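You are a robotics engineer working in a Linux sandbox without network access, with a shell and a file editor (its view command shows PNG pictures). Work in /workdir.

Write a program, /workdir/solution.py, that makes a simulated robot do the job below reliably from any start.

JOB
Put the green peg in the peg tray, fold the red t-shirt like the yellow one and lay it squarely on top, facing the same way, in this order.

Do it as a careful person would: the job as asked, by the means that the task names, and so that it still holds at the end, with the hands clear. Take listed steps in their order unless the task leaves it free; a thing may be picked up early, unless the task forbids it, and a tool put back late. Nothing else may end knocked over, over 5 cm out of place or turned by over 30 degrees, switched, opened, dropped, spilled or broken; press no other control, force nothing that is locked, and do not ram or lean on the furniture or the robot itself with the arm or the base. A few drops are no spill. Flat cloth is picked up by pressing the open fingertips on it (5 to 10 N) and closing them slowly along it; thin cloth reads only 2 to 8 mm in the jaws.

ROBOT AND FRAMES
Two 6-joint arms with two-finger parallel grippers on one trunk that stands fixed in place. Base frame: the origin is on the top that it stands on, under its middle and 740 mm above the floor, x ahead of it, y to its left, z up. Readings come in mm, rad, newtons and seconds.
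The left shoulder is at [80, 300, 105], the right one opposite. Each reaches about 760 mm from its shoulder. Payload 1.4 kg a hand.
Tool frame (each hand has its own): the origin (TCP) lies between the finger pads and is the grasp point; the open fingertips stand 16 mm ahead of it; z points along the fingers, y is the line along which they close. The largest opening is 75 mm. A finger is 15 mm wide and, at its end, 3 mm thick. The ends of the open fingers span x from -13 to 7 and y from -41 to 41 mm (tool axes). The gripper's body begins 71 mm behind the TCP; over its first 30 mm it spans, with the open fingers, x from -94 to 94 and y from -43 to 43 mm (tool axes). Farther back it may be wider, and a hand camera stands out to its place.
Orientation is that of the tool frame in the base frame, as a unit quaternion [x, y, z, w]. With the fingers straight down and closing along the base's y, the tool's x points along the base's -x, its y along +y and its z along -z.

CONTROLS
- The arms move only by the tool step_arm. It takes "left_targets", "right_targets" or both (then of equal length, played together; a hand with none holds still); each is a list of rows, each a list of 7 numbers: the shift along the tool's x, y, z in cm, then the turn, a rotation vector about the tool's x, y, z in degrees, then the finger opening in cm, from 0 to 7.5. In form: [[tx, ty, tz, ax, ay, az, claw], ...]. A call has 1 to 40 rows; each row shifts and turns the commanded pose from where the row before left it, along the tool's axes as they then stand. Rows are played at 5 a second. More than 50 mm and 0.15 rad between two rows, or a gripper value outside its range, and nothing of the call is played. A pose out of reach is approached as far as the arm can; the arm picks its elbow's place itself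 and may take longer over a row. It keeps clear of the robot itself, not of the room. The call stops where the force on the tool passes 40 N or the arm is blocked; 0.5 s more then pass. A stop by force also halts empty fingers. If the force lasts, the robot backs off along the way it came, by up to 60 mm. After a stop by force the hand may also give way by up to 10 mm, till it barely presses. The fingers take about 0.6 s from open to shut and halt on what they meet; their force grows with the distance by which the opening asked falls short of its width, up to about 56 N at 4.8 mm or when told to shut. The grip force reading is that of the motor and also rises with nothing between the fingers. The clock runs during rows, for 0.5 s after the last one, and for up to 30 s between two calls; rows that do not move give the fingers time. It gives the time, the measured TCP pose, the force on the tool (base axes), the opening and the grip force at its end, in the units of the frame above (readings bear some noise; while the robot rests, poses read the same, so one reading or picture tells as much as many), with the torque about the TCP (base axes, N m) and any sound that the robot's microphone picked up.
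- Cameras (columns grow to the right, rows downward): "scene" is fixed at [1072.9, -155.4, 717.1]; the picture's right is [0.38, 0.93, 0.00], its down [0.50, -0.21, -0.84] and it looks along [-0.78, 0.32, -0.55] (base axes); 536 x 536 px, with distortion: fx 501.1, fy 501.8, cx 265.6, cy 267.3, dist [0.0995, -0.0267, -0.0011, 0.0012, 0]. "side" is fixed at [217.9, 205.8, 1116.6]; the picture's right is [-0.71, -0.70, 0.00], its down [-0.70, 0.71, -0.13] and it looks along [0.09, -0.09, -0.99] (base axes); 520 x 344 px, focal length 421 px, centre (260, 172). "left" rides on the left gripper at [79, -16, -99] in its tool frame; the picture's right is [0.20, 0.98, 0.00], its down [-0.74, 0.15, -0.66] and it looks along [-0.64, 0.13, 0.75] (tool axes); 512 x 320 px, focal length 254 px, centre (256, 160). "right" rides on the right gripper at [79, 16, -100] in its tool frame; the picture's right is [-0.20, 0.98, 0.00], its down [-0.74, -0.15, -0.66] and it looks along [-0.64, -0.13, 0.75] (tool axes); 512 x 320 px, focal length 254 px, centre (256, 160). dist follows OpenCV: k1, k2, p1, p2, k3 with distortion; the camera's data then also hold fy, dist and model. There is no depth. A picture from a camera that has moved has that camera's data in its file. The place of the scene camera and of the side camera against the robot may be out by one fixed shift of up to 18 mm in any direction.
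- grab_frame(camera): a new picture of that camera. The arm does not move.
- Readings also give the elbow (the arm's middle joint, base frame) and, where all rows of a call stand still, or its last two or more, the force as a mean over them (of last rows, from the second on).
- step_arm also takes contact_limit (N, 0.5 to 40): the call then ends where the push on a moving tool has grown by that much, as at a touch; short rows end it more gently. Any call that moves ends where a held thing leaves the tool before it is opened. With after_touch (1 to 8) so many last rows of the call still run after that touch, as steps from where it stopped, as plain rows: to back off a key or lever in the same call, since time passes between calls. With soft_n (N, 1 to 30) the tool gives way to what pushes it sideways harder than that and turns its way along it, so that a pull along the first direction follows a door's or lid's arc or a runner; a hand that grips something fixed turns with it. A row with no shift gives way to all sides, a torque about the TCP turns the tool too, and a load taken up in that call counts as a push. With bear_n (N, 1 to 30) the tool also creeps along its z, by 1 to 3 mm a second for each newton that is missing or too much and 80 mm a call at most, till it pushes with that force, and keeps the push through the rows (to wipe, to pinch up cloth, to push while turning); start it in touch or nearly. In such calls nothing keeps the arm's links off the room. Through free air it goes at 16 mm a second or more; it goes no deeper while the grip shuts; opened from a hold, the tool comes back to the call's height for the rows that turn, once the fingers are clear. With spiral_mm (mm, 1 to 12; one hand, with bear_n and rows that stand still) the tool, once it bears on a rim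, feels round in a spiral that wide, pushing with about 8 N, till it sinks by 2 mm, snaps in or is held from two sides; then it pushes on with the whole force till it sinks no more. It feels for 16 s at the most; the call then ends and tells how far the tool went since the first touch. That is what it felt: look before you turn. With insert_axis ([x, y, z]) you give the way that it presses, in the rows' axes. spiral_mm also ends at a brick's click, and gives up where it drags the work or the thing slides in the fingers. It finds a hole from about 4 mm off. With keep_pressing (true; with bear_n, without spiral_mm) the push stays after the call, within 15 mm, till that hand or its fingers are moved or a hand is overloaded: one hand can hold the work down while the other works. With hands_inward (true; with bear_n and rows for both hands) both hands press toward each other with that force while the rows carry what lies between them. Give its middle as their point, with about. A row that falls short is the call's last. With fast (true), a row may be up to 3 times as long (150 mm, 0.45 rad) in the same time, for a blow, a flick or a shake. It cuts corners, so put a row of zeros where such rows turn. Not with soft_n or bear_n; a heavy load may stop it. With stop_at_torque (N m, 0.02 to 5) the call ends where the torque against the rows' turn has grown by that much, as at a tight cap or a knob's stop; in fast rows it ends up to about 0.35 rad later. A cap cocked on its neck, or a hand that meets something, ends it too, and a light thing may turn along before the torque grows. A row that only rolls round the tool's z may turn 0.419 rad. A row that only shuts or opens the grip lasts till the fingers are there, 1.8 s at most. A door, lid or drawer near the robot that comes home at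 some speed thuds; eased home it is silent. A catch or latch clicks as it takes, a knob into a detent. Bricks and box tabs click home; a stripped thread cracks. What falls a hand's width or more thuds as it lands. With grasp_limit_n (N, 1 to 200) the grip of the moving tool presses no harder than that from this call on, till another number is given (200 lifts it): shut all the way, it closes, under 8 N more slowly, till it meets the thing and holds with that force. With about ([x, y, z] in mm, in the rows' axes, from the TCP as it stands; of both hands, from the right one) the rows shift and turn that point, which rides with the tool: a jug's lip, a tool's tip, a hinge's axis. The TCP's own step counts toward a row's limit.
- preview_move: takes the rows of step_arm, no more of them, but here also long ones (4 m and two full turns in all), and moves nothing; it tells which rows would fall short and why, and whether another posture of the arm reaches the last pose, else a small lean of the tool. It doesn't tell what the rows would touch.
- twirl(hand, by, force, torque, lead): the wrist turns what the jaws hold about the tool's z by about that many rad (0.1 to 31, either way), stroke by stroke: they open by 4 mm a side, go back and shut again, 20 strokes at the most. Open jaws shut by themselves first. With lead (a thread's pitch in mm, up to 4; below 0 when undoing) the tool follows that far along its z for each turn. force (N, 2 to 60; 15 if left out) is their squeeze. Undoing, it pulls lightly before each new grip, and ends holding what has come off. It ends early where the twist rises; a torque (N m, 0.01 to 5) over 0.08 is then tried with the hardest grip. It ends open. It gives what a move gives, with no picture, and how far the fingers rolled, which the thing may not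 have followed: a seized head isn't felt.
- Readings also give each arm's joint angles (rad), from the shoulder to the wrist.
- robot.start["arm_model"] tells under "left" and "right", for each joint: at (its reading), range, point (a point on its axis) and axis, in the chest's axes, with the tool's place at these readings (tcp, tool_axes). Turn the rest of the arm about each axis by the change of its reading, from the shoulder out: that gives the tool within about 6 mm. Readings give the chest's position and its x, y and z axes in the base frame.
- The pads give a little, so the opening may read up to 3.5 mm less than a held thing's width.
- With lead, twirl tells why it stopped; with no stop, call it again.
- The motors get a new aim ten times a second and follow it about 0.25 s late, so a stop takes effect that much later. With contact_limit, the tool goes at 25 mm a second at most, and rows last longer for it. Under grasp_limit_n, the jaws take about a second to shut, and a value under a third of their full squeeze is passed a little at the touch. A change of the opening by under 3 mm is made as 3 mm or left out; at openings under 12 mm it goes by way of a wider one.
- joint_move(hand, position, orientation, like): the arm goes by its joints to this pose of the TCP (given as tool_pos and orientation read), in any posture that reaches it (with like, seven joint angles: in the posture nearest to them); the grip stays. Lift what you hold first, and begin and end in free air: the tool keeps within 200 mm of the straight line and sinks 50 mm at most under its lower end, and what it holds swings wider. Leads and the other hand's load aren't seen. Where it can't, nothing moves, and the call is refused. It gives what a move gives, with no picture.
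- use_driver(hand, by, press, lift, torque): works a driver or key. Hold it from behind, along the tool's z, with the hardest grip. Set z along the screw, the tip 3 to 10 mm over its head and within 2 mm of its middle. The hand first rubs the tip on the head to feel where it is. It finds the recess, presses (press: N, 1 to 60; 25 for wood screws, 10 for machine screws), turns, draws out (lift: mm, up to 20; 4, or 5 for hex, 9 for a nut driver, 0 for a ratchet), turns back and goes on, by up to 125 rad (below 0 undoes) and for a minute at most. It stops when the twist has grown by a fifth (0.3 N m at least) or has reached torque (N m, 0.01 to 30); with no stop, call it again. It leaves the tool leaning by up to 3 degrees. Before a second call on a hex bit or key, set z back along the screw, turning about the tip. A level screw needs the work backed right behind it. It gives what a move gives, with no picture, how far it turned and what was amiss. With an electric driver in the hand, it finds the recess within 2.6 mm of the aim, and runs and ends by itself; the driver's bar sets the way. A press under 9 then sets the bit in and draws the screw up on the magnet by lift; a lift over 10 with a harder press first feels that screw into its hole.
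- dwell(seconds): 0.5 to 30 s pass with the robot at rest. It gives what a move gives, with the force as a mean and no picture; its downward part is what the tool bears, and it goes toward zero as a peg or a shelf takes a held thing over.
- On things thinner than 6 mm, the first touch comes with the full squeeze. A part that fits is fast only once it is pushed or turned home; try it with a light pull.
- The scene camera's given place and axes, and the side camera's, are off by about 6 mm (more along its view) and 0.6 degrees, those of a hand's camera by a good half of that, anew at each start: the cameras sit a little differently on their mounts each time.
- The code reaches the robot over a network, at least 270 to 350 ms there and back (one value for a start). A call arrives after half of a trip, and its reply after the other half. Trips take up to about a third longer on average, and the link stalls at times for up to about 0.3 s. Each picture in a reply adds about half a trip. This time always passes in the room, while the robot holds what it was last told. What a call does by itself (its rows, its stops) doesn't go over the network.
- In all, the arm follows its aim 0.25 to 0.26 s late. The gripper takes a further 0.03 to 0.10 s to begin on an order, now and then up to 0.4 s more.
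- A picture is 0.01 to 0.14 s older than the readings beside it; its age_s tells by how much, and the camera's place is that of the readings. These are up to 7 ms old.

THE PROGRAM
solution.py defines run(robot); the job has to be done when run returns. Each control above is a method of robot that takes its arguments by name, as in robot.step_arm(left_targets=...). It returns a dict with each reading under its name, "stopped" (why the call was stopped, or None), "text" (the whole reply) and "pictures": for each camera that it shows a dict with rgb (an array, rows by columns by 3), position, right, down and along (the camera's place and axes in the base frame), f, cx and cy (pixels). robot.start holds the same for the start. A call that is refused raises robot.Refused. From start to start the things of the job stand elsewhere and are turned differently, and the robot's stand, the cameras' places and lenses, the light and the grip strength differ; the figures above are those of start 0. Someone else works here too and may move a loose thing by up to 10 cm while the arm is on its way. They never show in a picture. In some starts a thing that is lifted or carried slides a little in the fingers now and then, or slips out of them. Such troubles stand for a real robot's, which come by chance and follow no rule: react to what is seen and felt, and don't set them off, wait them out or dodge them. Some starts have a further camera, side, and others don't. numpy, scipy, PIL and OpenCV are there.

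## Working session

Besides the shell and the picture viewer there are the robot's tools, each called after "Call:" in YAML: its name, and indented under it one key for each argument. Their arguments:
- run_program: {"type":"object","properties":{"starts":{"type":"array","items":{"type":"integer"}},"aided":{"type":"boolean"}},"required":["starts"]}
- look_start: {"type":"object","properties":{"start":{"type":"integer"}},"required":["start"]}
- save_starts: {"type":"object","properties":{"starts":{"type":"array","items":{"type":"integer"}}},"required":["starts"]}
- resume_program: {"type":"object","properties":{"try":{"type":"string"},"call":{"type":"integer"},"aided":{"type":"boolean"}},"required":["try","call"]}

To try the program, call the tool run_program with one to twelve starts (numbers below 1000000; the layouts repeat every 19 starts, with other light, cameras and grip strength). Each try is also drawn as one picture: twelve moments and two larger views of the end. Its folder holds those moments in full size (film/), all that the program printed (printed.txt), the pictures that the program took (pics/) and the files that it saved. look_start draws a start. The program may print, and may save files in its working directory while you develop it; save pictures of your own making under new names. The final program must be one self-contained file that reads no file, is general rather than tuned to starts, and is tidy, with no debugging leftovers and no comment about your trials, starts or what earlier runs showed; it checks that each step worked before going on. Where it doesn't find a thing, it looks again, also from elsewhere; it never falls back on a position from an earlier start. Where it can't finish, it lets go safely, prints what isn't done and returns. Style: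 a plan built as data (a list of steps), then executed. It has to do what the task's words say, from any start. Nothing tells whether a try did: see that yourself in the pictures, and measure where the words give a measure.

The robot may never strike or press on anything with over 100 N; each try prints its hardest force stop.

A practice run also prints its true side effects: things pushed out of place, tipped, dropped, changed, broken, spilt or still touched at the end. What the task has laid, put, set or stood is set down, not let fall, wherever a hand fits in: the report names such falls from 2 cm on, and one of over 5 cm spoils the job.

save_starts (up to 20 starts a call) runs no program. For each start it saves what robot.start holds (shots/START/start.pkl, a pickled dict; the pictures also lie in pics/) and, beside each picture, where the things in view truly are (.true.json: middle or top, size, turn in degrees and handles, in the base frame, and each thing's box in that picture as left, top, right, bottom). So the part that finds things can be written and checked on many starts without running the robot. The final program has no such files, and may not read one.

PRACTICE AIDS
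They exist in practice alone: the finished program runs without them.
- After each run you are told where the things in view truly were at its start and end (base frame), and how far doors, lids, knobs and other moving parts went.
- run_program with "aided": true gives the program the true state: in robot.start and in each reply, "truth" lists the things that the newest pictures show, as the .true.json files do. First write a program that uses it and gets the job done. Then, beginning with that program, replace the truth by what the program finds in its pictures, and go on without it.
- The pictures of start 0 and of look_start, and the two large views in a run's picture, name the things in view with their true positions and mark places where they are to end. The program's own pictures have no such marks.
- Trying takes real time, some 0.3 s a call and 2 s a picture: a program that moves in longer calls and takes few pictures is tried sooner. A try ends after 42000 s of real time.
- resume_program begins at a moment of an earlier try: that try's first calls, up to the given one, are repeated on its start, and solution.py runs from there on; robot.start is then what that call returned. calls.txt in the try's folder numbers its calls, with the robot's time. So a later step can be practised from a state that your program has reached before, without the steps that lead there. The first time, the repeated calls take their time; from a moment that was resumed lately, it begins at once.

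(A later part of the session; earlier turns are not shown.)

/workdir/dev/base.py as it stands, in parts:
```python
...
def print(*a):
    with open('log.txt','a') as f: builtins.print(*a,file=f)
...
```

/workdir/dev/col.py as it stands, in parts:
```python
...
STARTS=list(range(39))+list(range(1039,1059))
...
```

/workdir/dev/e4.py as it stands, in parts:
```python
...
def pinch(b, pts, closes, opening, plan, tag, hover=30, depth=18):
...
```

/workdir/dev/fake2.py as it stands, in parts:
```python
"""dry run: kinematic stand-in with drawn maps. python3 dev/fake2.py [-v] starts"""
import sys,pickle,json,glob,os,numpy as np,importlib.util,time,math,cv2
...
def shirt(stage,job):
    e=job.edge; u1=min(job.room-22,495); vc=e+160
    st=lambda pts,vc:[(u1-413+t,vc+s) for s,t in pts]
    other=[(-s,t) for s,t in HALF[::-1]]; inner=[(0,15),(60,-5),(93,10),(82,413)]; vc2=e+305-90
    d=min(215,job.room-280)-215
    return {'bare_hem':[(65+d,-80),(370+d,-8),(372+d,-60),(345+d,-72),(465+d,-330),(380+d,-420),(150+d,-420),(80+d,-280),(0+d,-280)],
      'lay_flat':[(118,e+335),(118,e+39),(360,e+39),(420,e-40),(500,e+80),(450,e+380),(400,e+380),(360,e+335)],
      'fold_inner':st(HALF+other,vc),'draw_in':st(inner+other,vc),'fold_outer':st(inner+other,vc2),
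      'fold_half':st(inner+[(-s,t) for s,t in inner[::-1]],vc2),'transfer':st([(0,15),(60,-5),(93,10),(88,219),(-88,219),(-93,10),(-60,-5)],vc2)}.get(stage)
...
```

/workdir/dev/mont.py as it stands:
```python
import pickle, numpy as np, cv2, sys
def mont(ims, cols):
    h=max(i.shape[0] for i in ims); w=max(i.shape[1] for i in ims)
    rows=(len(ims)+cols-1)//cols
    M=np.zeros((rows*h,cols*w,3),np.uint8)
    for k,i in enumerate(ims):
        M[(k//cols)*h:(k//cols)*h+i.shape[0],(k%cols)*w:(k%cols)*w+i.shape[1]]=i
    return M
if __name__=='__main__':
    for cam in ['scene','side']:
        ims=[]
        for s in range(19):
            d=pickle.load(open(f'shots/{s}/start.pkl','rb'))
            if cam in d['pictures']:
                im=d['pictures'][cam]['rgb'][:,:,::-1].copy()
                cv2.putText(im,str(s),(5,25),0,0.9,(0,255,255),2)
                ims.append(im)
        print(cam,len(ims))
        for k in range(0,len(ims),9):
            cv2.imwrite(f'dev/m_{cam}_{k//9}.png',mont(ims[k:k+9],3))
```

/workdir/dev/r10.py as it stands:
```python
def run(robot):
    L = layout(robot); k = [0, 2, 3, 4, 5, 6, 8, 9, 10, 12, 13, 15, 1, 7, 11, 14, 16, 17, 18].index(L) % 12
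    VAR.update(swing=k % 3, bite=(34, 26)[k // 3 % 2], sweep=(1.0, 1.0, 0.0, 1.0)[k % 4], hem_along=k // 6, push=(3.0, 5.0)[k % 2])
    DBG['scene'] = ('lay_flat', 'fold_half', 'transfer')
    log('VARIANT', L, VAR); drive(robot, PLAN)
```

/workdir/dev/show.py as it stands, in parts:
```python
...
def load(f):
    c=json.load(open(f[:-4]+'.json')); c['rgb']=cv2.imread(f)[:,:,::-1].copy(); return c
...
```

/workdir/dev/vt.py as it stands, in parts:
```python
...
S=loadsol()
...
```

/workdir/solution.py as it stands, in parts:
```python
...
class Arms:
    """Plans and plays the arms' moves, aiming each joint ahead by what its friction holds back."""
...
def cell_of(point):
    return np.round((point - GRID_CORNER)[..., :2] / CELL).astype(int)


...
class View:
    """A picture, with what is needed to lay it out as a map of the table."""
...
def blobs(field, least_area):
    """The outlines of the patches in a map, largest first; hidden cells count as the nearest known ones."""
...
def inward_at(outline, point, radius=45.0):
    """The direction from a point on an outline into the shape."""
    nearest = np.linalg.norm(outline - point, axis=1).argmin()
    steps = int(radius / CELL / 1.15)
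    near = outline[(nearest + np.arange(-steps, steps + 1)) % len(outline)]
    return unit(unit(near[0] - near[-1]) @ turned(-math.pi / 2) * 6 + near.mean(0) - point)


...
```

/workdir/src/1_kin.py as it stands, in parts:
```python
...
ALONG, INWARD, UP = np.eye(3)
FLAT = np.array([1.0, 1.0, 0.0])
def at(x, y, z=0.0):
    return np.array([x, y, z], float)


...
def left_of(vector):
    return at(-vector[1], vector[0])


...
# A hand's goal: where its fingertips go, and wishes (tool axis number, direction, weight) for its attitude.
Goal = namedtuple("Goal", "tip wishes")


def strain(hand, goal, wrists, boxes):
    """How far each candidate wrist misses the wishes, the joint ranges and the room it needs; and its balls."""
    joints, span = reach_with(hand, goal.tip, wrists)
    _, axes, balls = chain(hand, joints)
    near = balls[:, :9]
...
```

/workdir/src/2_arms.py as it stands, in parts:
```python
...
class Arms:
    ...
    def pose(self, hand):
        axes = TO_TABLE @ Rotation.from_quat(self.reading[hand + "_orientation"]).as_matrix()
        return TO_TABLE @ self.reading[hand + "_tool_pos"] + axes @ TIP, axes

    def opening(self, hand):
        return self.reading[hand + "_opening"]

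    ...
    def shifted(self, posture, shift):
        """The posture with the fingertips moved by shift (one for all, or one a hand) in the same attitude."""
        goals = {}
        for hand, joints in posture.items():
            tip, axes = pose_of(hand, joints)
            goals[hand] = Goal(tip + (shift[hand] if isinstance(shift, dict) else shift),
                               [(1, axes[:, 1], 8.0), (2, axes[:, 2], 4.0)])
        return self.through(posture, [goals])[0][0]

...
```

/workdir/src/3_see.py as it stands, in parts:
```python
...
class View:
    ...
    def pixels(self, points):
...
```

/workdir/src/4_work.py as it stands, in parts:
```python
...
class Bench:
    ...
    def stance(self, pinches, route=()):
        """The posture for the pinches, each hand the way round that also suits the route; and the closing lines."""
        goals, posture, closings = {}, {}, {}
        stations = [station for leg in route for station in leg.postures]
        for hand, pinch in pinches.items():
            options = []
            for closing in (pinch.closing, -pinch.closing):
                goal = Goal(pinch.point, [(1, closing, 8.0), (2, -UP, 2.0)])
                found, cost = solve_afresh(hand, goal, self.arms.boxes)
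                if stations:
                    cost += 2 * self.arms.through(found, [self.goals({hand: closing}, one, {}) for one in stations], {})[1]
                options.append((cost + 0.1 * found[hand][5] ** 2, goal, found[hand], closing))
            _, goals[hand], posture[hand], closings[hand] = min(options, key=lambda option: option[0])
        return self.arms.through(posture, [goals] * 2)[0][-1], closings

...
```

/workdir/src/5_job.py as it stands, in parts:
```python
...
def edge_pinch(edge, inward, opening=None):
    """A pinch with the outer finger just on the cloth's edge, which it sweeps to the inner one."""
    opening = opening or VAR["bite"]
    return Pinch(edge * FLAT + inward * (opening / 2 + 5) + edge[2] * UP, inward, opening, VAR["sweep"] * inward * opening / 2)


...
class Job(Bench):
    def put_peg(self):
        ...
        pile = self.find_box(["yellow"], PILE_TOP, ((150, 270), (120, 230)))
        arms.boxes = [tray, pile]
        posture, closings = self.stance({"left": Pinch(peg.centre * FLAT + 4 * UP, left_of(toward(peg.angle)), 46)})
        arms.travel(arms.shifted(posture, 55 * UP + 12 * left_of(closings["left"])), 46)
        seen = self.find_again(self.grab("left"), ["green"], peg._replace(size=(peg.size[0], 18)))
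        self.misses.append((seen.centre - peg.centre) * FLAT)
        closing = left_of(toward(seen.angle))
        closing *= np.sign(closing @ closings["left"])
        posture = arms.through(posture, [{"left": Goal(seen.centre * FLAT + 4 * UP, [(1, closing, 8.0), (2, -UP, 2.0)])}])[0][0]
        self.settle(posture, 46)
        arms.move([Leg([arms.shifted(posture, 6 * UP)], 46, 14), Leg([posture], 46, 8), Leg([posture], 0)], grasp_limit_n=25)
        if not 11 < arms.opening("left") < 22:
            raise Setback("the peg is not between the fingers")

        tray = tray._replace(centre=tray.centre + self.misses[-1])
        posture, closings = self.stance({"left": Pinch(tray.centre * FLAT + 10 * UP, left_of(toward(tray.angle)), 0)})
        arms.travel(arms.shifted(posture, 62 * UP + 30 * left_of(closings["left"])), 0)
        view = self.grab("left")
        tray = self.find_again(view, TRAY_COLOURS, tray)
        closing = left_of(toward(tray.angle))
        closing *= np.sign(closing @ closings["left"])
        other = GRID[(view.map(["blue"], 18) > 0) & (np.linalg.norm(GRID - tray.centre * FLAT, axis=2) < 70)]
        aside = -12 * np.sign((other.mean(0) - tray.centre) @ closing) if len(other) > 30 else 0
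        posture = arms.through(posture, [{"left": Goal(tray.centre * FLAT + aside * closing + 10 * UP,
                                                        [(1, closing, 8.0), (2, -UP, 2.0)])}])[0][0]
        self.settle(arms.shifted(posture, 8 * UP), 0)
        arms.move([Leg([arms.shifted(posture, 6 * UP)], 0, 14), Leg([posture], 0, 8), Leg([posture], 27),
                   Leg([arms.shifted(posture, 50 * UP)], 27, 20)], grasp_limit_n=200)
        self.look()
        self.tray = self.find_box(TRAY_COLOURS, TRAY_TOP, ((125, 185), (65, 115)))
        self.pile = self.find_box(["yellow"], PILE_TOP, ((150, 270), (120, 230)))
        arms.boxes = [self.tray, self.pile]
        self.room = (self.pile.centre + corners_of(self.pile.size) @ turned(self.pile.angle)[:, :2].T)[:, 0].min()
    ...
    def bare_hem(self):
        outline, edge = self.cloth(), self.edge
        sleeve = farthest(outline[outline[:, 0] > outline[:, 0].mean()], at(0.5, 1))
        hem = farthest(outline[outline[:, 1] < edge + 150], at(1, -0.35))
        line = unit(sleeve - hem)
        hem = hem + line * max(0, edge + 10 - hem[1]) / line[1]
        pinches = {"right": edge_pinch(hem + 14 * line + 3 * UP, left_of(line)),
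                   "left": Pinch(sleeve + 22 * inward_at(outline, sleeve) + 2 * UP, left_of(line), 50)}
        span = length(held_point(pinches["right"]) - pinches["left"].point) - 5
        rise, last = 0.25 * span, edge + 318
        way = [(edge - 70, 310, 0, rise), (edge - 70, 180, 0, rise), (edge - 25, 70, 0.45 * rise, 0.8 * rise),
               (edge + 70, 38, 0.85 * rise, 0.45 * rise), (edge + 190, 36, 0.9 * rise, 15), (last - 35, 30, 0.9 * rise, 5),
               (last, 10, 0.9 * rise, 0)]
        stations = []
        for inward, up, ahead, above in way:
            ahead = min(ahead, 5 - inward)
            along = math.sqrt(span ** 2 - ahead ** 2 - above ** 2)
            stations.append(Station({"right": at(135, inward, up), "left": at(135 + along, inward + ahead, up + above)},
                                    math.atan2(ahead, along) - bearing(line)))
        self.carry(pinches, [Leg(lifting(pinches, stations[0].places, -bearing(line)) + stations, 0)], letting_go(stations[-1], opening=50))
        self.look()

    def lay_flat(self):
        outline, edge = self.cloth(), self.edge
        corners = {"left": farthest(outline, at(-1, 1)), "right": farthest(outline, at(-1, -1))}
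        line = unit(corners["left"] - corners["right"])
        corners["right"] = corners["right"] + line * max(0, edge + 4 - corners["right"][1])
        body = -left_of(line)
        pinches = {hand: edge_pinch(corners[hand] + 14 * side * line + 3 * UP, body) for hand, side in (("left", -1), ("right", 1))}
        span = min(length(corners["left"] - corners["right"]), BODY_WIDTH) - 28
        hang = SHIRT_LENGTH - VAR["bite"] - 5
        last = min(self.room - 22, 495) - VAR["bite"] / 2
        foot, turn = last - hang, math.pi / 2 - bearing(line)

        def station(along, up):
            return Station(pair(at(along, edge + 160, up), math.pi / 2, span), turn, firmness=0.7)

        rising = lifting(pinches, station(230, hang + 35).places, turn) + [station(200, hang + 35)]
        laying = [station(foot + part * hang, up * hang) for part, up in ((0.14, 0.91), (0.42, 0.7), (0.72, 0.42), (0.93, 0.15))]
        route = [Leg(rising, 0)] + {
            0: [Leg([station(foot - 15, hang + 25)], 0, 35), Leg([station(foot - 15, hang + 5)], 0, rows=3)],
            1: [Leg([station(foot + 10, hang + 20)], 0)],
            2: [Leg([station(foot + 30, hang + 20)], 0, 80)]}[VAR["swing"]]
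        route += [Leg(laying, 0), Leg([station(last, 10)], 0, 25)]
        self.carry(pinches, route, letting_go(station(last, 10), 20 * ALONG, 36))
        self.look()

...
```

```bash
cd /workdir && python3 - <<'E'
import re
def sub(f,a,b,n=1):
    s=open(f).read(); assert a in s,(f,a); open(f,'w').write(s.replace(a,b) if n==0 else s.replace(a,b,n))
sub('src/1_kin.py','''Goal = namedtuple("Goal", "tip wishes")
''','''Goal = namedtuple("Goal", "tip wishes")


def gripping(tip, closing):
    """The goal with the fingers down and both fingertips level on the line of closing."""
    return Goal(tip, [(1, closing, at(4, 4, 30)), (2, -UP, 2.0)])
''')
sub('src/2_arms.py','[(1, axes[:, 1], 8.0), (2, axes[:, 2], 4.0)]','[(1, axes[:, 1], at(8, 8, 30)), (2, axes[:, 2], 4.0)]')
sub('src/4_work.py','Goal(pinch.point, [(1, closing, 8.0), (2, -UP, 2.0)])','gripping(pinch.point, closing)')
sub('src/5_job.py','Goal(seen.centre * FLAT + 4 * UP, [(1, closing, 8.0), (2, -UP, 2.0)])','gripping(seen.centre * FLAT + 4 * UP, closing)')
sub('src/5_job.py','''Goal(tray.centre * FLAT + aside * closing + 10 * UP,
                                                        [(1, closing, 8.0), (2, -UP, 2.0)])''','gripping(tray.centre * FLAT + aside * closing + 10 * UP, closing)')
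sub('src/5_job.py','edge_pinch(hem + 14 * line + 3 * UP, left_of(line))','edge_pinch(hem + 16 * left_of(line) + 3 * UP, line)')
sub('src/5_job.py','min(self.room - 22, 495)','min(self.room - 22, 470)')
sub('dev/fake2.py','min(job.room-22,495)','min(job.room-22,470)')
E
src/mk.sh src/dbg.py dev/r10.py && python3 dev/fake2.py 0 2 3 4 5 6 8 9 10 12 13 15
```

```text
start 0 cpu 2.7 clock 202.0
   STANCE bare_hem right [ 441.6 -313.4    3. ] tilt 37 off 2 slant -0.1
   STANCE fold_half right [ 453.8 -224.8    5. ] tilt 38 off 1 slant -0.2
WARN fold_half CLOSE  8
   attitudes [(-173, -1, 62), (-176, -1, 58), (-179, 0, 55), (-179, 0, 54), (-179, 0, 54), (-179, 0, 54)]
start 2 cpu 2.6 clock 213.0
   STANCE bare_hem right [ 441.6 -313.4    3. ] tilt 37 off 2 slant -0.1
   STANCE fold_half right [ 453.8 -224.8    5. ] tilt 38 off 1 slant -0.2
WARN fold_half CLOSE  8
   attitudes [(-160, -3, 72), (-163, -3, 67), (-168, -3, 61), (-173, 0, 56), (-175, 0, 55), (-175, 0, 54)]
start 3 cpu 2.5 clock 197.0
   STANCE bare_hem right [ 440.1 -305.5    3. ] tilt 36 off 2 slant -0.1
   STANCE fold_inner right [173.5  43.6   3. ] tilt 16 off 15 slant 0.7
WARN fold_inner POLE right [155.5  30.  -17.5] 50
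   STANCE fold_half right [ 453.8 -176.8    5. ] tilt 39 off 0 slant -0.1
   attitudes [(-163, -5, 74), (-166, -6, 70), (-169, -5, 66), (-172, -6, 62), (-174, -6, 60), (-174, -5, 59)]
start 4 cpu 2.6 clock 202.4
   STANCE bare_hem right [ 441.2 -309.3    3. ] tilt 37 off 2 slant -0.1
WARN lay_flat LIMIT left [188.9 -25.7 406.4] [-45.3 -35.9 108.9  87.4 -87.1 -84.5]
   STANCE fold_inner right [173.2  47.6   3. ] tilt 13 off 30 slant 1.8
   STANCE fold_half right [ 453.8 -180.8    5. ] tilt 39 off 0 slant -0.1
WARN fold_half CLOSE  6
   attitudes [(-169, -3, 66), (-172, -2, 62), (-176, -1, 57), (-179, 0, 55), (-179, 0, 54), (-179, 0, 54)]
start 5 cpu 2.6 clock 201.9
   STANCE bare_hem right [ 439.2 -309.3    3. ] tilt 36 off 2 slant -0.1
   STANCE fold_inner right [173.2  47.6   3. ] tilt 13 off 30 slant 1.8
   STANCE fold_half right [ 453.8 -180.8    5. ] tilt 39 off 0 slant -0.1
WARN fold_half CLOSE  6
   attitudes [(-173, 0, 54), (-173, 0, 54), (-173, 0, 54), (-173, 0, 54), (-173, 0, 54), (-173, 0, 54)]
start 6 cpu 2.8 clock 206.2
   STANCE bare_hem right [ 441.2 -309.3    3. ] tilt 37 off 2 slant -0.1
   STANCE fold_inner right [173.2  47.6   3. ] tilt 13 off 30 slant 1.8
   STANCE fold_half right [ 453.8 -180.8    5. ] tilt 39 off 0 slant -0.1
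WARN fold_half CLOSE  5
   attitudes [(-154, -4, 74), (-158, -3, 69), (-163, -4, 63), (-168, -2, 58), (-170, 0, 55), (-171, 0, 55)]
start 8 cpu 2.7 clock 203.2
   STANCE bare_hem right [ 440.1 -305.5    3. ] tilt 36 off 2 slant -0.1
   STANCE fold_inner right [173.5  43.6   3. ] tilt 19 off 21 slant 0.4
WARN fold_inner POLE right [159.2  34.7 -12.1] 52
   STANCE fold_half right [ 453.8 -176.8    5. ] tilt 39 off 0 slant -0.1
   attitudes [(-155, -5, 77), (-158, -6, 73), (-163, -6, 68), (-166, -6, 63), (-168, -6, 61), (-169, -5, 60)]
start 9 cpu 2.6 clock 207.0
   STANCE bare_hem right [ 441.6 -313.4    3. ] tilt 37 off 2 slant -0.1
   STANCE fold_half right [ 453.8 -224.8    5. ] tilt 38 off 1 slant -0.2
WARN fold_half CLOSE  8
   attitudes [(-160, -5, 74), (-163, -4, 70), (-167, -3, 65), (-172, -1, 60), (-174, -1, 58), (-176, -2, 57)]
start 10 cpu 2.6 clock 208.0
   STANCE put_peg left [ -10. -286.    4.] tilt 17 off 11 slant 1.7
   STANCE bare_hem right [ 417.7 -313.3    3. ] tilt 31 off 1 slant -0.1
   STANCE fold_half right [ 433.8 -224.8    5. ] tilt 33 off 1 slant 0.9
   attitudes [(-176, 0, 54), (-176, 0, 54), (-176, 0, 54), (-176, 0, 54), (-176, 0, 54), (-176, 0, 54)]
start 12 cpu 2.7 clock 195.7
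   STANCE bare_hem right [ 442.7 -317.3    3. ] tilt 37 off 2 slant -0.1
WARN fold_inner LIMIT right [ 167.6 -295.8  102.7] [-22.4  32.2  72.8  87.4  35.7 -28.1]
   STANCE fold_half right [ 453.8 -228.8    5. ] tilt 37 off 0 slant 0.0
   attitudes [(-174, -3, 64), (-177, -1, 60), (179, 0, 56), (178, 0, 54), (178, 0, 54), (178, 0, 54)]
start 13 cpu 2.7 clock 200.6
   STANCE bare_hem right [ 441.2 -309.3    3. ] tilt 37 off 2 slant -0.1
WARN lay_flat LIMIT left [189.3 -25.6 406.9] [-45.1 -35.9 109.   87.4 -87.3 -84.8]
   STANCE fold_inner right [173.2  47.6   3. ] tilt 5 off 19 slant 1.1
   STANCE fold_inner left [450.9 -37.4   3. ] tilt 34 off 3 slant 0.1
   STANCE fold_half right [ 453.8 -180.8    5. ] tilt 39 off 0 slant -0.1
   attitudes [(-180, -1, 57), (178, 0, 55), (178, 0, 54), (178, 0, 54), (178, 0, 54), (178, 0, 54)]
start 15 cpu 2.6 clock 199.0
   STANCE bare_hem right [ 412.8 -317.1    3. ] tilt 32 off 5 slant 0.6
   STANCE fold_half right [ 427.8 -228.8    5. ] tilt 32 off 2 slant -0.1
   attitudes [(-175, 0, 54), (-175, 0, 54), (-175, 0, 54), (-175, 0, 54), (-175, 0, 54), (-175, 0, 54)]
```

```bash
cd /workdir && cat dev/vt.py && python3 - <<'E'
import sys,pickle,numpy as np,cv2,importlib.util
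spec=importlib.util.spec_from_file_location('sol','/workdir/solution.py'); S=importlib.util.module_from_spec(spec); spec.loader.exec_module(S)
m=np.full(S.GRID_SHAPE,-1,np.float32); cv2.fillPoly(m,[S.cell_of(np.array([S.at(*p) for p in [(0,0),(300,0),(300,-200),(0,-200)]]))],1)
o=S.blobs(m,100)[0]
for p in [(150,0),(300,-100),(0,0),(150,-200)]: print(p,np.round(S.inward_at(o,S.at(*p)),2).tolist())
class R: pass
ims=[]
for n in (0,3):
    r=R(); r.start=pickle.load(open(f'shots/{n}/start.pkl','rb')); a=S.Arms(r)
    for cam in ('left','right'):
        v=S.View(cam,r.start['pictures'][cam],a); im=r.start['pictures'][cam]['rgb'][:,:,::-1].copy(); 
        cs,_=cv2.findContours(1-v.clear,cv2.RETR_LIST,cv2.CHAIN_APPROX_NONE); cv2.drawContours(im,cs,-1,(0,255,0),1); ims.append(im)
cv2.imwrite('dev/o.png',np.vstack([np.hstack(ims[:2]),np.hstack(ims[2:])]))
E
```

```text
"""check detection on saved starts"""
import sys,pickle,glob,json,importlib.util,numpy as np,cv2,math,time
sys.path.insert(0,'/workdir/dev')
from col import truth,STARTS
from mont import mont
def loadsol():
    spec=importlib.util.spec_from_file_location('sol','/workdir/solution.py'); S=importlib.util.module_from_spec(spec); spec.loader.exec_module(S); return S
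S=loadsol()
class R:
    def __init__(s,d): s.start=d
COL={'red':(0,0,255),'brown':(0,80,140),'yellow':(0,255,255),'green':(0,255,0),'blue':(255,0,0)}
def paint(v,z=10):
    px=v.pixels(S.GRID+z*S.UP); im=cv2.remap(v.picture['rgb'][:,:,::-1].copy(),px,None,cv2.INTER_LINEAR)
    known=v.sample(z)[1]; im[known==0]//=3
    for c in COL:
        m=np.uint8(v.map([c],z)>0); cs=cv2.findContours(m,cv2.RETR_LIST,cv2.CHAIN_APPROX_NONE)[0]; cv2.drawContours(im,[k for k in cs if len(k)>6],-1,COL[c],1)
    return im
if __name__=='__main__':
    cam=sys.argv[1]; ims=[]
    for s in map(int,sys.argv[2:]):
        d=pickle.load(open(f'/workdir/shots/{s}/start.pkl','rb')); a=S.Arms(R(d)); v=S.View(cam,d['pictures'][cam],a)
        im=paint(v); e=v.front_edge(); r=int(S.cell_of(S.at(0,e))[1]); im[r,::4]=255; im=im[::-1].copy()
        cv2.putText(im,f'{s} {e:.0f}',(5,20),0,0.7,(0,255,255),2); ims.append(im[30:,50:650])
    cv2.imwrite('/workdir/dev/o.png',mont(ims,3))
(150, 0) [0.0, -1.0, 0.0]
(300, -100) [-1.0, 0.0, 0.0]
(0, 0) [0.71, -0.71, 0.0]
(150, -200) [0.0, 1.0, 0.0]
```

View /workdir/dev/o.png

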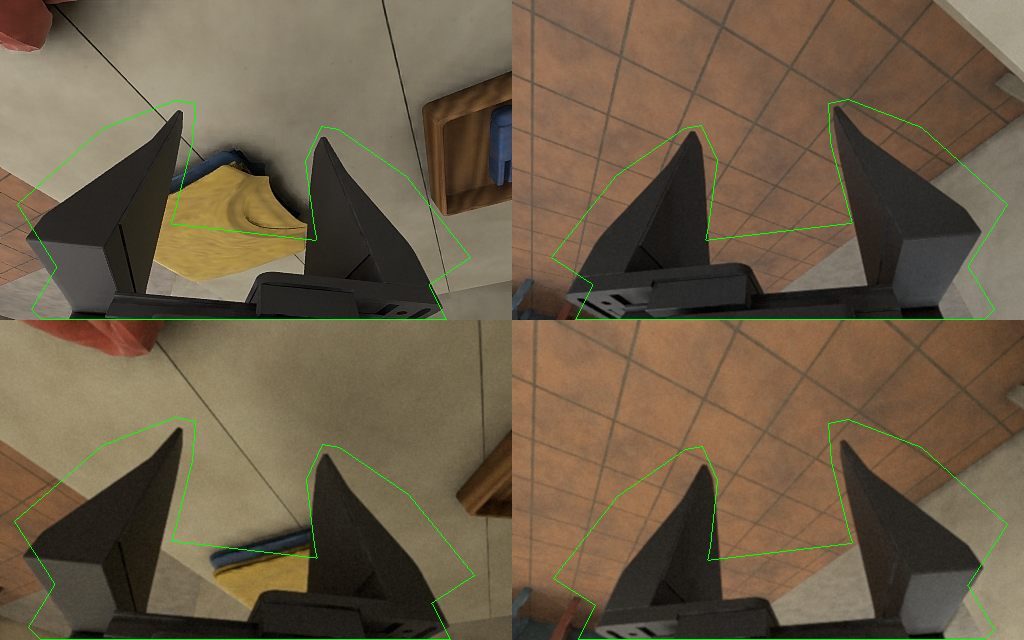

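```bash
cd /workdir && cat > dev/tips.py <<'E'
import sys,pickle,numpy as np,cv2,math
sys.path.insert(0,'/workdir/dev')
from vt import S,R
from col import STARTS
from mont import mont
ims=[];res=[]
for n in STARTS:
    d=pickle.load(open(f'shots/{n}/start.pkl','rb')); a=S.Arms(R(d))
    for cam in ('left','right'):
        v=S.View(cam,d['pictures'][cam],a); tip,axes=a.pose(cam); g=a.opening(cam)/2
        light=v.tones[...,2]; row=[]
        for side in (-1,1):
            p=v.pixels(tip+axes@S.at(9,side*(g+1),0)); root=v.pixels(tip+axes@S.at(9,side*(g+5),-22)); c=np.int32(p)
            dark=np.median(light[int(root[1])-2:int(root[1])+3,int(root[0])-2:int(root[0])+3])
            part=light[c[1]-26:c[1]+40,c[0]-26:c[0]+26]; bg=np.median(part[:12])
            m=np.uint8(np.exp(part)<(math.exp(dark)+math.exp(bg))/2); m=cv2.morphologyEx(m,cv2.MORPH_OPEN,np.ones((3,3)))
            k,lab=cv2.connectedComponents(m); r=np.int32(root)-c+26; l=lab[min(r[1],65),np.clip(r[0],0,51)]
            pts=np.argwhere(lab==l)[:,::-1]+c-26; dirn=(p-root)/np.linalg.norm(p-root); e=pts@dirn; q=pts[e>e.max()-2.5].mean(0)
            row+=list(q-p)+[bg-dark]
            im=cv2.resize(d['pictures'][cam]['rgb'][c[1]-26:c[1]+26,c[0]-26:c[0]+26,::-1],None,fx=2,fy=2); cv2.circle(im,tuple(np.int32((q-c+26)*2+1).tolist()),2,(0,255,0),-1); cv2.circle(im,(52,52),1,(0,0,255),-1); ims.append(im)
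        res.append(row)
res=np.array(res); np.set_printoptions(precision=1,suppress=True)
for k in (0,1): print(np.median(res[k::2],0),res[k::2].std(0),res[k::2].min(0),res[k::2].max(0))
cv2.imwrite('dev/o.png',mont(ims[:96],12))
E
python3 dev/tips.py
```

```text
[ 7.2 -4.9  0.5 -0.5  0.9  0.8] [14.3 13.5  0.7 13.8 13.   0.6] [-21.7 -26.1  -1.  -26.7 -26.1  -1.5] [24.3 16.7  1.6 22.6 15.3  1.3]
[-1.5  0.9  1.1  0.2 -1.6  0.7] [ 7.7  9.   0.5 11.2 10.5  0.4] [-14.7 -26.3   0.  -25.9 -25.9  -0.1] [23.5  9.5  1.5 10.3  9.9  1.1]
```

View /workdir/dev/o.png

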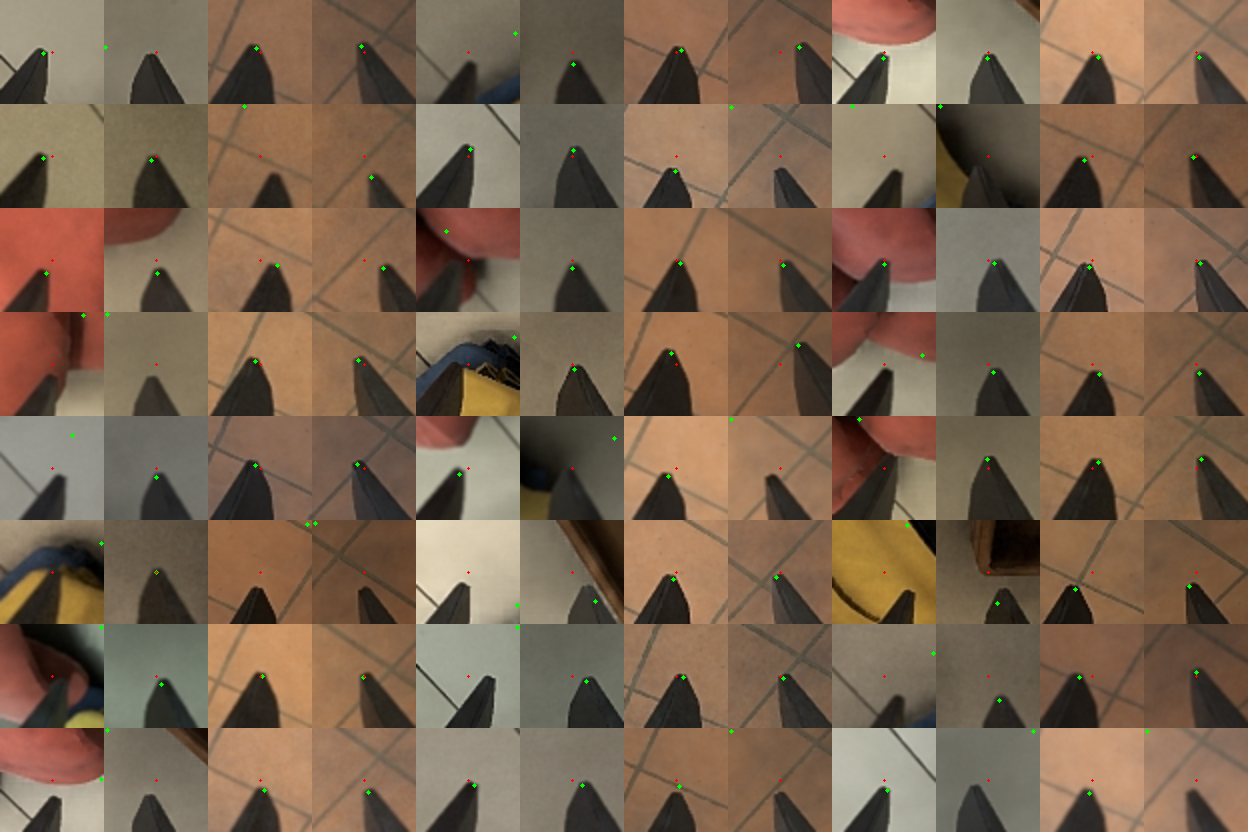

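Call:
run_program:
  starts: [0,2,3,4,5,6,8,9,10,12,13,15]
  aided: true

```text
start 0: the program ran to its end; ended at 145 s after 55 calls; force stops 0; side effects: none; picture: runs/010_start0/film.png
truly, at the start (base frame, mm): green peg middle [252.0, -82.0, 8.0], turned 65.0 degrees; peg tray top [421.0, 533.0, 5.0], turned 42.0 degrees; red t-shirt middle [318.0, 105.0, 26.0], its own corners (two of the hem, then the upper outer ends) [[306.0, 119.0, 1.0], [310.0, 52.0, 1.0], [313.0, 10.0, 5.0], [293.0, 200.0, 1.0]], the middle of its top edge [266.0, 2.0, 1.0], 24% lying open; folded yellow t-shirt middle [606.0, 292.0, 31.0], turned 46.0 degrees; folded blue t-shirt middle [605.0, 289.0, 10.0], turned 43.0 degrees; peg tray middle [421.0, 533.0, 15.0], turned 42.0 degrees; blue peg middle [410.0, 552.0, 13.0], turned 45.0 degrees
truly, at the end (base frame, mm): green peg middle [424.0, 519.0, 13.0], turned -140.0 degrees; peg tray top [421.0, 533.0, 5.0], turned 42.0 degrees; red t-shirt middle [324.0, 67.0, 6.0], its own corners (two of the hem, then the upper outer ends) [[171.0, 25.0, 15.0], [241.0, -150.0, 17.0], [526.0, -55.0, -5.0], [275.0, 265.0, 14.0]], the middle of its top edge [405.0, 96.0, 18.0], 74% lying open; blue peg middle [410.0, 552.0, 13.0], turned 45.0 degrees; peg tray middle [421.0, 533.0, 15.0], turned 42.0 degrees

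start 2: the program ran to its end; ended at 171 s after 61 calls; force stops 0; side effects: none; picture: runs/010_start2/film.png
truly, at the start (base frame, mm): green peg middle [263.0, -172.0, 8.0], turned -179.0 degrees; peg tray top [401.0, 439.0, 5.0], turned 61.0 degrees; red t-shirt middle [369.0, 138.0, 26.0], its own corners (two of the hem, then the upper outer ends) [[369.0, 157.0, 1.0], [328.0, 104.0, 1.0], [302.0, 70.0, 5.0], [414.0, 226.0, 1.0]], the middle of its top edge [262.0, 95.0, 1.0], 24% lying open; peg tray middle [401.0, 439.0, 15.0], turned 61.0 degrees; blue peg middle [384.0, 454.0, 13.0], turned 64.0 degrees; folded yellow t-shirt middle [663.0, 351.0, 31.0], turned 50.0 degrees; folded blue t-shirt middle [658.0, 347.0, 10.0], turned 47.0 degrees
truly, at the end (base frame, mm): green peg middle [399.0, 435.0, 13.0], turned -113.0 degrees; peg tray top [401.0, 439.0, 5.0], turned 61.0 degrees; red t-shirt middle [384.0, 130.0, 13.0], its own corners (two of the hem, then the upper outer ends) [[433.0, -61.0, 2.0], [603.0, 48.0, 4.0], [329.0, 210.0, 19.0], [256.0, 111.0, 1.0]], the middle of its top edge [379.0, 233.0, 10.0], 47% lying open; blue peg middle [384.0, 454.0, 13.0], turned 64.0 degrees; peg tray middle [401.0, 439.0, 15.0], turned 61.0 degrees

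start 3: the program crashed; ended at 254 s after 96 calls; force stops 0; side effects: none; picture: runs/010_start3/film.png
truly, at the start (base frame, mm): green peg middle [315.0, -24.0, 8.0], turned 12.0 degrees; peg tray top [390.0, 568.0, 5.0], turned 9.0 degrees; red t-shirt middle [294.0, 173.0, 26.0], its own corners (two of the hem, then the upper outer ends) [[281.0, 187.0, 1.0], [284.0, 121.0, 1.0], [287.0, 78.0, 5.0], [270.0, 269.0, 1.0]], the middle of its top edge [241.0, 71.0, 1.0], 24% lying open; peg tray middle [390.0, 568.0, 15.0], turned 9.0 degrees; folded yellow t-shirt middle [660.0, 421.0, 31.0], turned 41.0 degrees; folded blue t-shirt middle [661.0, 420.0, 10.0], turned 39.0 degrees; blue peg middle [391.0, 590.0, 13.0], turned 12.0 degrees
truly, at the end (base frame, mm): green peg middle [386.0, 568.0, 13.0], turned 8.0 degrees; peg tray top [389.0, 568.0, 5.0], turned 8.0 degrees; red t-shirt middle [281.0, 87.0, 14.0], its own corners (two of the hem, then the upper outer ends) [[332.0, 261.0, 13.0], [297.0, 114.0, 7.0], [347.0, 67.0, 30.0], [164.0, 35.0, 18.0]], the middle of its top edge [238.0, -85.0, 2.0], 43% lying open; peg tray middle [389.0, 568.0, 15.0], turned 8.0 degrees; blue peg middle [391.0, 597.0, 13.0], turned 9.0 degrees
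Traceback (most recent call last):
  File "solution.py", line 970, in drive
    step(job); break
    ~~~~^^^^^
  File "solution.py", line 884, in fold_half
    self.carry(pinches, *folding(pinches, {hand: (down * (top + 224), -down) for hand in HANDS}, 16, VAR["lean"]))
    ~~~~~~~~~~^^^^^^^^^^^^^^^^^^^^^^^^^^^^^^^^^^^^^^^^^^^^^^^^^^^^^^^^^^^^^^^^^^^^^^^^^^^^^^^^^^^^^^^^^^^^^^^^^^^^
  File "solution.py", line 931, in outer
    r = inner(self, *a, **k); return r
  File "solution.py", line 647, in carry
    arms.move([Leg([arms.shifted(closed, 10 * UP)], 0)] + legs[:len(route)])
    ~~~~~~~~~^^^^^^^^^^^^^^^^^^^^^^^^^^^^^^^^^^^^^^^^^^^^^^^^^^^^^^^^^^^^^^^
  File "solution.py", line 931, in outer
    r = inner(self, *a, **k); return r
  File "solution.py", line 310, in move
    self.play({hand: path[first:first + MOST_ROWS] for hand, path in paths.items()},
    ~~~~~~~~~^^^^^^^^^^^^^^^^^^^^^^^^^^^^^^^^^^^^^^^^^^^^^^^^^^^^^^^^^^^^^^^^^^^^^^^
  File "solution.py", line 931, in outer
    r = inner(self, *a, **k); return r
  File "solution.py", line 329, in play
    raise Setback(self.reading["stopped"] or "a pose was out of reach")
<run_path>.Setback: a pose was out of reach

During handling of the above exception, another exception occurred:

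Traceback (most recent call last):
  File "solution.py", line 996, in run
    log('VARIANT', L, VAR); drive(robot, PLAN)
                            ~~~~~^^^^^^^^^^^^^
  File "solution.py", line 975, in drive
    if 'slipped' in str(e): return job
                        ^
UnboundLocalError: cannot access local variable 'e' where it is not associated with a value

start 4: the program ran to its end; ended at 77 s after 29 calls; force stops 0; side effects: none; picture: runs/010_start4/film.png
truly, at the start (base frame, mm): green peg middle [235.0, -58.0, 8.0], turned 9.0 degrees; peg tray top [349.0, 503.0, 5.0], turned 50.0 degrees; red t-shirt middle [322.0, 81.0, 26.0], its own corners (two of the hem, then the upper outer ends) [[316.0, 99.0, 1.0], [296.0, 35.0, 1.0], [283.0, -5.0, 5.0], [333.0, 179.0, 1.0]], the middle of its top edge [237.0, 4.0, 1.0], 24% lying open; peg tray middle [349.0, 503.0, 15.0], turned 50.0 degrees; folded yellow t-shirt middle [615.0, 364.0, 31.0], turned 46.0 degrees; folded blue t-shirt middle [614.0, 361.0, 10.0], turned 43.0 degrees; blue peg middle [336.0, 521.0, 13.0], turned 53.0 degrees
truly, at the end (base frame, mm): green peg middle [351.0, 484.0, 13.0], turned 51.0 degrees; peg tray top [349.0, 503.0, 5.0], turned 50.0 degrees; red t-shirt middle [322.0, 81.0, 25.0], its own corners (two of the hem, then the upper outer ends) [[316.0, 99.0, 1.0], [296.0, 35.0, 1.0], [284.0, -6.0, 6.0], [333.0, 179.0, 1.0]], the middle of its top edge [235.0, -10.0, 2.0], 24% lying open; blue peg middle [336.0, 521.0, 13.0], turned 53.0 degrees; peg tray middle [349.0, 503.0, 15.0], turned 50.0 degrees

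start 5: the program ran to its end; ended at 48 s after 19 calls; force stops 0; side effects: none; picture: runs/010_start5/film.png
truly, at the start (base frame, mm): green peg middle [181.0, -95.0, 8.0], turned 174.0 degrees; peg tray top [321.0, 423.0, 5.0], turned 76.0 degrees; red t-shirt middle [230.0, 71.0, 26.0], its own corners (two of the hem, then the upper outer ends) [[219.0, 87.0, 1.0], [213.0, 20.0, 1.0], [210.0, -22.0, 5.0], [219.0, 169.0, 1.0]], the middle of its top edge [163.0, -23.0, 1.0], 24% lying open; folded yellow t-shirt middle [541.0, 309.0, 31.0], turned 52.0 degrees; folded blue t-shirt middle [536.0, 304.0, 10.0], turned 50.0 degrees; peg tray middle [321.0, 423.0, 15.0], turned 76.0 degrees; blue peg middle [301.0, 433.0, 13.0], turned 79.0 degrees
truly, at the end (base frame, mm): green peg middle [181.0, -95.0, 8.0], turned 174.0 degrees; peg tray top [321.0, 423.0, 5.0], turned 76.0 degrees; red t-shirt middle [230.0, 71.0, 26.0], its own corners (two of the hem, then the upper outer ends) [[219.0, 87.0, 1.0], [213.0, 20.0, 1.0], [210.0, -22.0, 5.0], [219.0, 169.0, 1.0]], the middle of its top edge [163.0, -23.0, 1.0], 24% lying open; blue peg middle [301.0, 433.0, 13.0], turned 79.0 degrees; peg tray middle [321.0, 423.0, 15.0], turned 76.0 degrees

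start 6: the program ran to its end; ended at 199 s after 74 calls; force stops 0; side effects: none; picture: runs/010_start6/film.png
truly, at the start (base frame, mm): green peg middle [191.0, -144.0, 8.0], turned 41.0 degrees; peg tray top [422.0, 605.0, 5.0], turned 17.0 degrees; red t-shirt middle [394.0, 234.0, 26.0], its own corners (two of the hem, then the upper outer ends) [[389.0, 253.0, 1.0], [361.0, 192.0, 1.0], [344.0, 153.0, 5.0], [416.0, 331.0, 1.0]], the middle of its top edge [300.0, 168.0, 1.0], 24% lying open; folded yellow t-shirt middle [658.0, 424.0, 31.0], turned 53.0 degrees; folded blue t-shirt middle [652.0, 419.0, 10.0], turned 50.0 degrees; peg tray middle [422.0, 605.0, 15.0], turned 17.0 degrees; blue peg middle [420.0, 627.0, 13.0], turned 20.0 degrees
truly, at the end (base frame, mm): green peg middle [424.0, 598.0, 13.0], turned 18.0 degrees; peg tray top [422.0, 605.0, 5.0], turned 17.0 degrees; red t-shirt middle [324.0, 52.0, 6.0], its own corners (two of the hem, then the upper outer ends) [[367.0, 275.0, 2.0], [496.0, 124.0, 25.0], [335.0, -95.0, 14.0], [127.0, 91.0, 1.0]], the middle of its top edge [254.0, -99.0, 4.0], 71% lying open; blue peg middle [420.0, 627.0, 13.0], turned 20.0 degrees; peg tray middle [422.0, 605.0, 15.0], turned 17.0 degrees

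start 8: the program ran to its end; ended at 43 s after 19 calls; force stops 0; side effects: none; picture: runs/010_start8/film.png
truly, at the start (base frame, mm): green peg middle [117.0, 15.0, 8.0], turned 165.0 degrees; peg tray top [410.0, 508.0, 5.0], turned 29.0 degrees; red t-shirt middle [405.0, 144.0, 26.0], its own corners (two of the hem, then the upper outer ends) [[401.0, 162.0, 1.0], [372.0, 102.0, 1.0], [355.0, 63.0, 5.0], [429.0, 240.0, 1.0]], the middle of its top edge [310.0, 79.0, 1.0], 24% lying open; peg tray middle [410.0, 508.0, 15.0], turned 29.0 degrees; blue peg middle [404.0, 530.0, 13.0], turned 32.0 degrees; folded yellow t-shirt middle [672.0, 448.0, 31.0], turned 46.0 degrees; folded blue t-shirt middle [671.0, 445.0, 10.0], turned 43.0 degrees
truly, at the end (base frame, mm): green peg middle [117.0, 15.0, 8.0], turned 165.0 degrees; peg tray top [410.0, 508.0, 5.0], turned 29.0 degrees; red t-shirt middle [405.0, 144.0, 26.0], its own corners (two of the hem, then the upper outer ends) [[401.0, 162.0, 1.0], [372.0, 102.0, 1.0], [355.0, 63.0, 5.0], [429.0, 240.0, 1.0]], the middle of its top edge [310.0, 79.0, 1.0], 24% lying open; blue peg middle [404.0, 530.0, 13.0], turned 32.0 degrees; peg tray middle [410.0, 508.0, 15.0], turned 29.0 degrees

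start 9: the program ran to its end; ended at 215 s after 85 calls; force stops 0; side effects: none; picture: runs/010_start9/film.png
truly, at the start (base frame, mm): green peg middle [317.0, -69.0, 8.0], turned -4.0 degrees; peg tray top [485.0, 485.0, 5.0], turned 32.0 degrees; red t-shirt middle [353.0, 203.0, 26.0], its own corners (two of the hem, then the upper outer ends) [[342.0, 218.0, 1.0], [336.0, 152.0, 1.0], [334.0, 110.0, 5.0], [341.0, 301.0, 1.0]], the middle of its top edge [287.0, 109.0, 1.0], 24% lying open; peg tray middle [485.0, 485.0, 15.0], turned 32.0 degrees; blue peg middle [477.0, 506.0, 13.0], turned 35.0 degrees; folded yellow t-shirt middle [676.0, 366.0, 31.0], turned 45.0 degrees; folded blue t-shirt middle [675.0, 363.0, 10.0], turned 43.0 degrees
truly, at the end (base frame, mm): green peg middle [485.0, 463.0, 13.0], turned 31.0 degrees; peg tray top [486.0, 484.0, 5.0], turned 32.0 degrees; red t-shirt middle [390.0, 17.0, 3.0], its own corners (two of the hem, then the upper outer ends) [[447.0, 213.0, 4.0], [581.0, 84.0, 10.0], [430.0, -124.0, -104.0], [283.0, -48.0, 23.0]], the middle of its top edge [293.0, -97.0, 2.0], 54% lying open; blue peg middle [478.0, 505.0, 13.0], turned 35.0 degrees; peg tray middle [486.0, 484.0, 15.0], turned 32.0 degrees

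start 10: the program ran to its end; ended at 177 s after 64 calls; force stops 0; side effects: none; picture: runs/010_start10/film.png
truly, at the start (base frame, mm): green peg middle [196.0, -209.0, 8.0], turned 64.0 degrees; peg tray top [485.0, 513.0, 5.0], turned 62.0 degrees; red t-shirt middle [347.0, 131.0, 26.0], its own corners (two of the hem, then the upper outer ends) [[336.0, 147.0, 1.0], [332.0, 80.0, 1.0], [330.0, 38.0, 5.0], [334.0, 229.0, 1.0]], the middle of its top edge [283.0, 36.0, 1.0], 24% lying open; folded yellow t-shirt middle [562.0, 252.0, 31.0], turned 49.0 degrees; folded blue t-shirt middle [558.0, 249.0, 10.0], turned 47.0 degrees; peg tray middle [485.0, 513.0, 15.0], turned 62.0 degrees; blue peg middle [468.0, 528.0, 13.0], turned 65.0 degrees
truly, at the end (base frame, mm): green peg middle [475.0, 493.0, 26.0], turned -117.0 degrees; peg tray top [485.0, 513.0, 5.0], turned 62.0 degrees; red t-shirt middle [333.0, 29.0, 5.0], its own corners (two of the hem, then the upper outer ends) [[393.0, 217.0, 1.0], [529.0, 90.0, 13.0], [366.0, -149.0, 24.0], [86.0, 69.0, 8.0]], the middle of its top edge [260.0, -100.0, 2.0], 79% lying open; blue peg middle [465.0, 530.0, 13.0], turned 62.0 degrees; peg tray middle [485.0, 513.0, 15.0], turned 62.0 degrees

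start 12: the program ran to its end; ended at 157 s after 63 calls; force stops 0; side effects: none; picture: runs/010_start12/film.png
truly, at the start (base frame, mm): green peg middle [165.0, 81.0, 8.0], turned -24.0 degrees; peg tray top [386.0, 547.0, 5.0], turned 71.0 degrees; red t-shirt middle [341.0, 133.0, 26.0], its own corners (two of the hem, then the upper outer ends) [[329.0, 149.0, 1.0], [327.0, 82.0, 1.0], [326.0, 40.0, 5.0], [324.0, 231.0, 1.0]], the middle of its top edge [279.0, 36.0, 1.0], 24% lying open; folded yellow t-shirt middle [608.0, 310.0, 31.0], turned 43.0 degrees; folded blue t-shirt middle [608.0, 308.0, 10.0], turned 41.0 degrees; peg tray middle [386.0, 547.0, 15.0], turned 71.0 degrees; blue peg middle [367.0, 559.0, 13.0], turned 74.0 degrees
truly, at the end (base frame, mm): green peg middle [401.0, 538.0, 13.0], turned 72.0 degrees; peg tray top [387.0, 547.0, 5.0], turned 72.0 degrees; red t-shirt middle [328.0, 79.0, 3.0], its own corners (two of the hem, then the upper outer ends) [[147.0, 20.0, 23.0], [258.0, -178.0, 4.0], [554.0, -19.0, -36.0], [259.0, 234.0, 21.0]], the middle of its top edge [462.0, 168.0, 17.0], 85% lying open; blue peg middle [367.0, 559.0, 13.0], turned 75.0 degrees; peg tray middle [387.0, 547.0, 15.0], turned 72.0 degrees

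start 13: the program ran to its end; ended at 264 s after 118 calls; force stops 0; side effects: none; picture: runs/010_start13/film.png
truly, at the start (base frame, mm): green peg middle [273.0, -64.0, 8.0], turned 25.0 degrees; peg tray top [355.0, 448.0, 5.0], turned 84.0 degrees; red t-shirt middle [330.0, 196.0, 26.0], its own corners (two of the hem, then the upper outer ends) [[318.0, 211.0, 1.0], [320.0, 144.0, 1.0], [323.0, 102.0, 5.0], [306.0, 292.0, 1.0]], the middle of its top edge [276.0, 95.0, 1.0], 24% lying open; folded yellow t-shirt middle [559.0, 319.0, 31.0], turned 43.0 degrees; peg tray middle [355.0, 448.0, 15.0], turned 84.0 degrees; folded blue t-shirt middle [559.0, 318.0, 10.0], turned 41.0 degrees; blue peg middle [334.0, 455.0, 13.0], turned 87.0 degrees
truly, at the end (base frame, mm): green peg middle [365.0, 405.0, 29.0], turned 80.0 degrees; peg tray top [355.0, 448.0, 5.0], turned 84.0 degrees; red t-shirt middle [295.0, 77.0, 9.0], its own corners (two of the hem, then the upper outer ends) [[401.0, 243.0, 14.0], [494.0, 125.0, 22.0], [272.0, -103.0, 14.0], [211.0, 88.0, 10.0]], the middle of its top edge [143.0, -29.0, 2.0], 56% lying open; blue peg middle [334.0, 455.0, 13.0], turned 87.0 degrees; peg tray middle [355.0, 448.0, 15.0], turned 84.0 degrees

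start 15: the program ran to its end; ended at 203 s after 77 calls; force stops 0; side effects: none; picture: runs/010_start15/film.png
truly, at the start (base frame, mm): green peg middle [247.0, -120.0, 8.0], turned -99.0 degrees; peg tray top [412.0, 441.0, 5.0], turned 23.0 degrees; red t-shirt middle [297.0, 48.0, 26.0], its own corners (two of the hem, then the upper outer ends) [[283.0, 61.0, 1.0], [293.0, -5.0, 1.0], [300.0, -47.0, 5.0], [264.0, 141.0, 1.0]], the middle of its top edge [255.0, -58.0, 1.0], 24% lying open; peg tray middle [412.0, 441.0, 15.0], turned 23.0 degrees; folded yellow t-shirt middle [557.0, 251.0, 31.0], turned 50.0 degrees; blue peg middle [408.0, 463.0, 13.0], turned 26.0 degrees; folded blue t-shirt middle [552.0, 247.0, 10.0], turned 48.0 degrees
truly, at the end (base frame, mm): green peg middle [412.0, 430.0, 13.0], turned 25.0 degrees; peg tray top [412.0, 441.0, 5.0], turned 23.0 degrees; red t-shirt middle [317.0, 14.0, 8.0], its own corners (two of the hem, then the upper outer ends) [[401.0, 201.0, 2.0], [529.0, 55.0, 21.0], [354.0, -188.0, 16.0], [142.0, 82.0, 1.0]], the middle of its top edge [186.0, -142.0, 2.0], 73% lying open; blue peg middle [408.0, 463.0, 13.0], turned 26.0 degrees; peg tray middle [412.0, 441.0, 15.0], turned 23.0 degrees
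```

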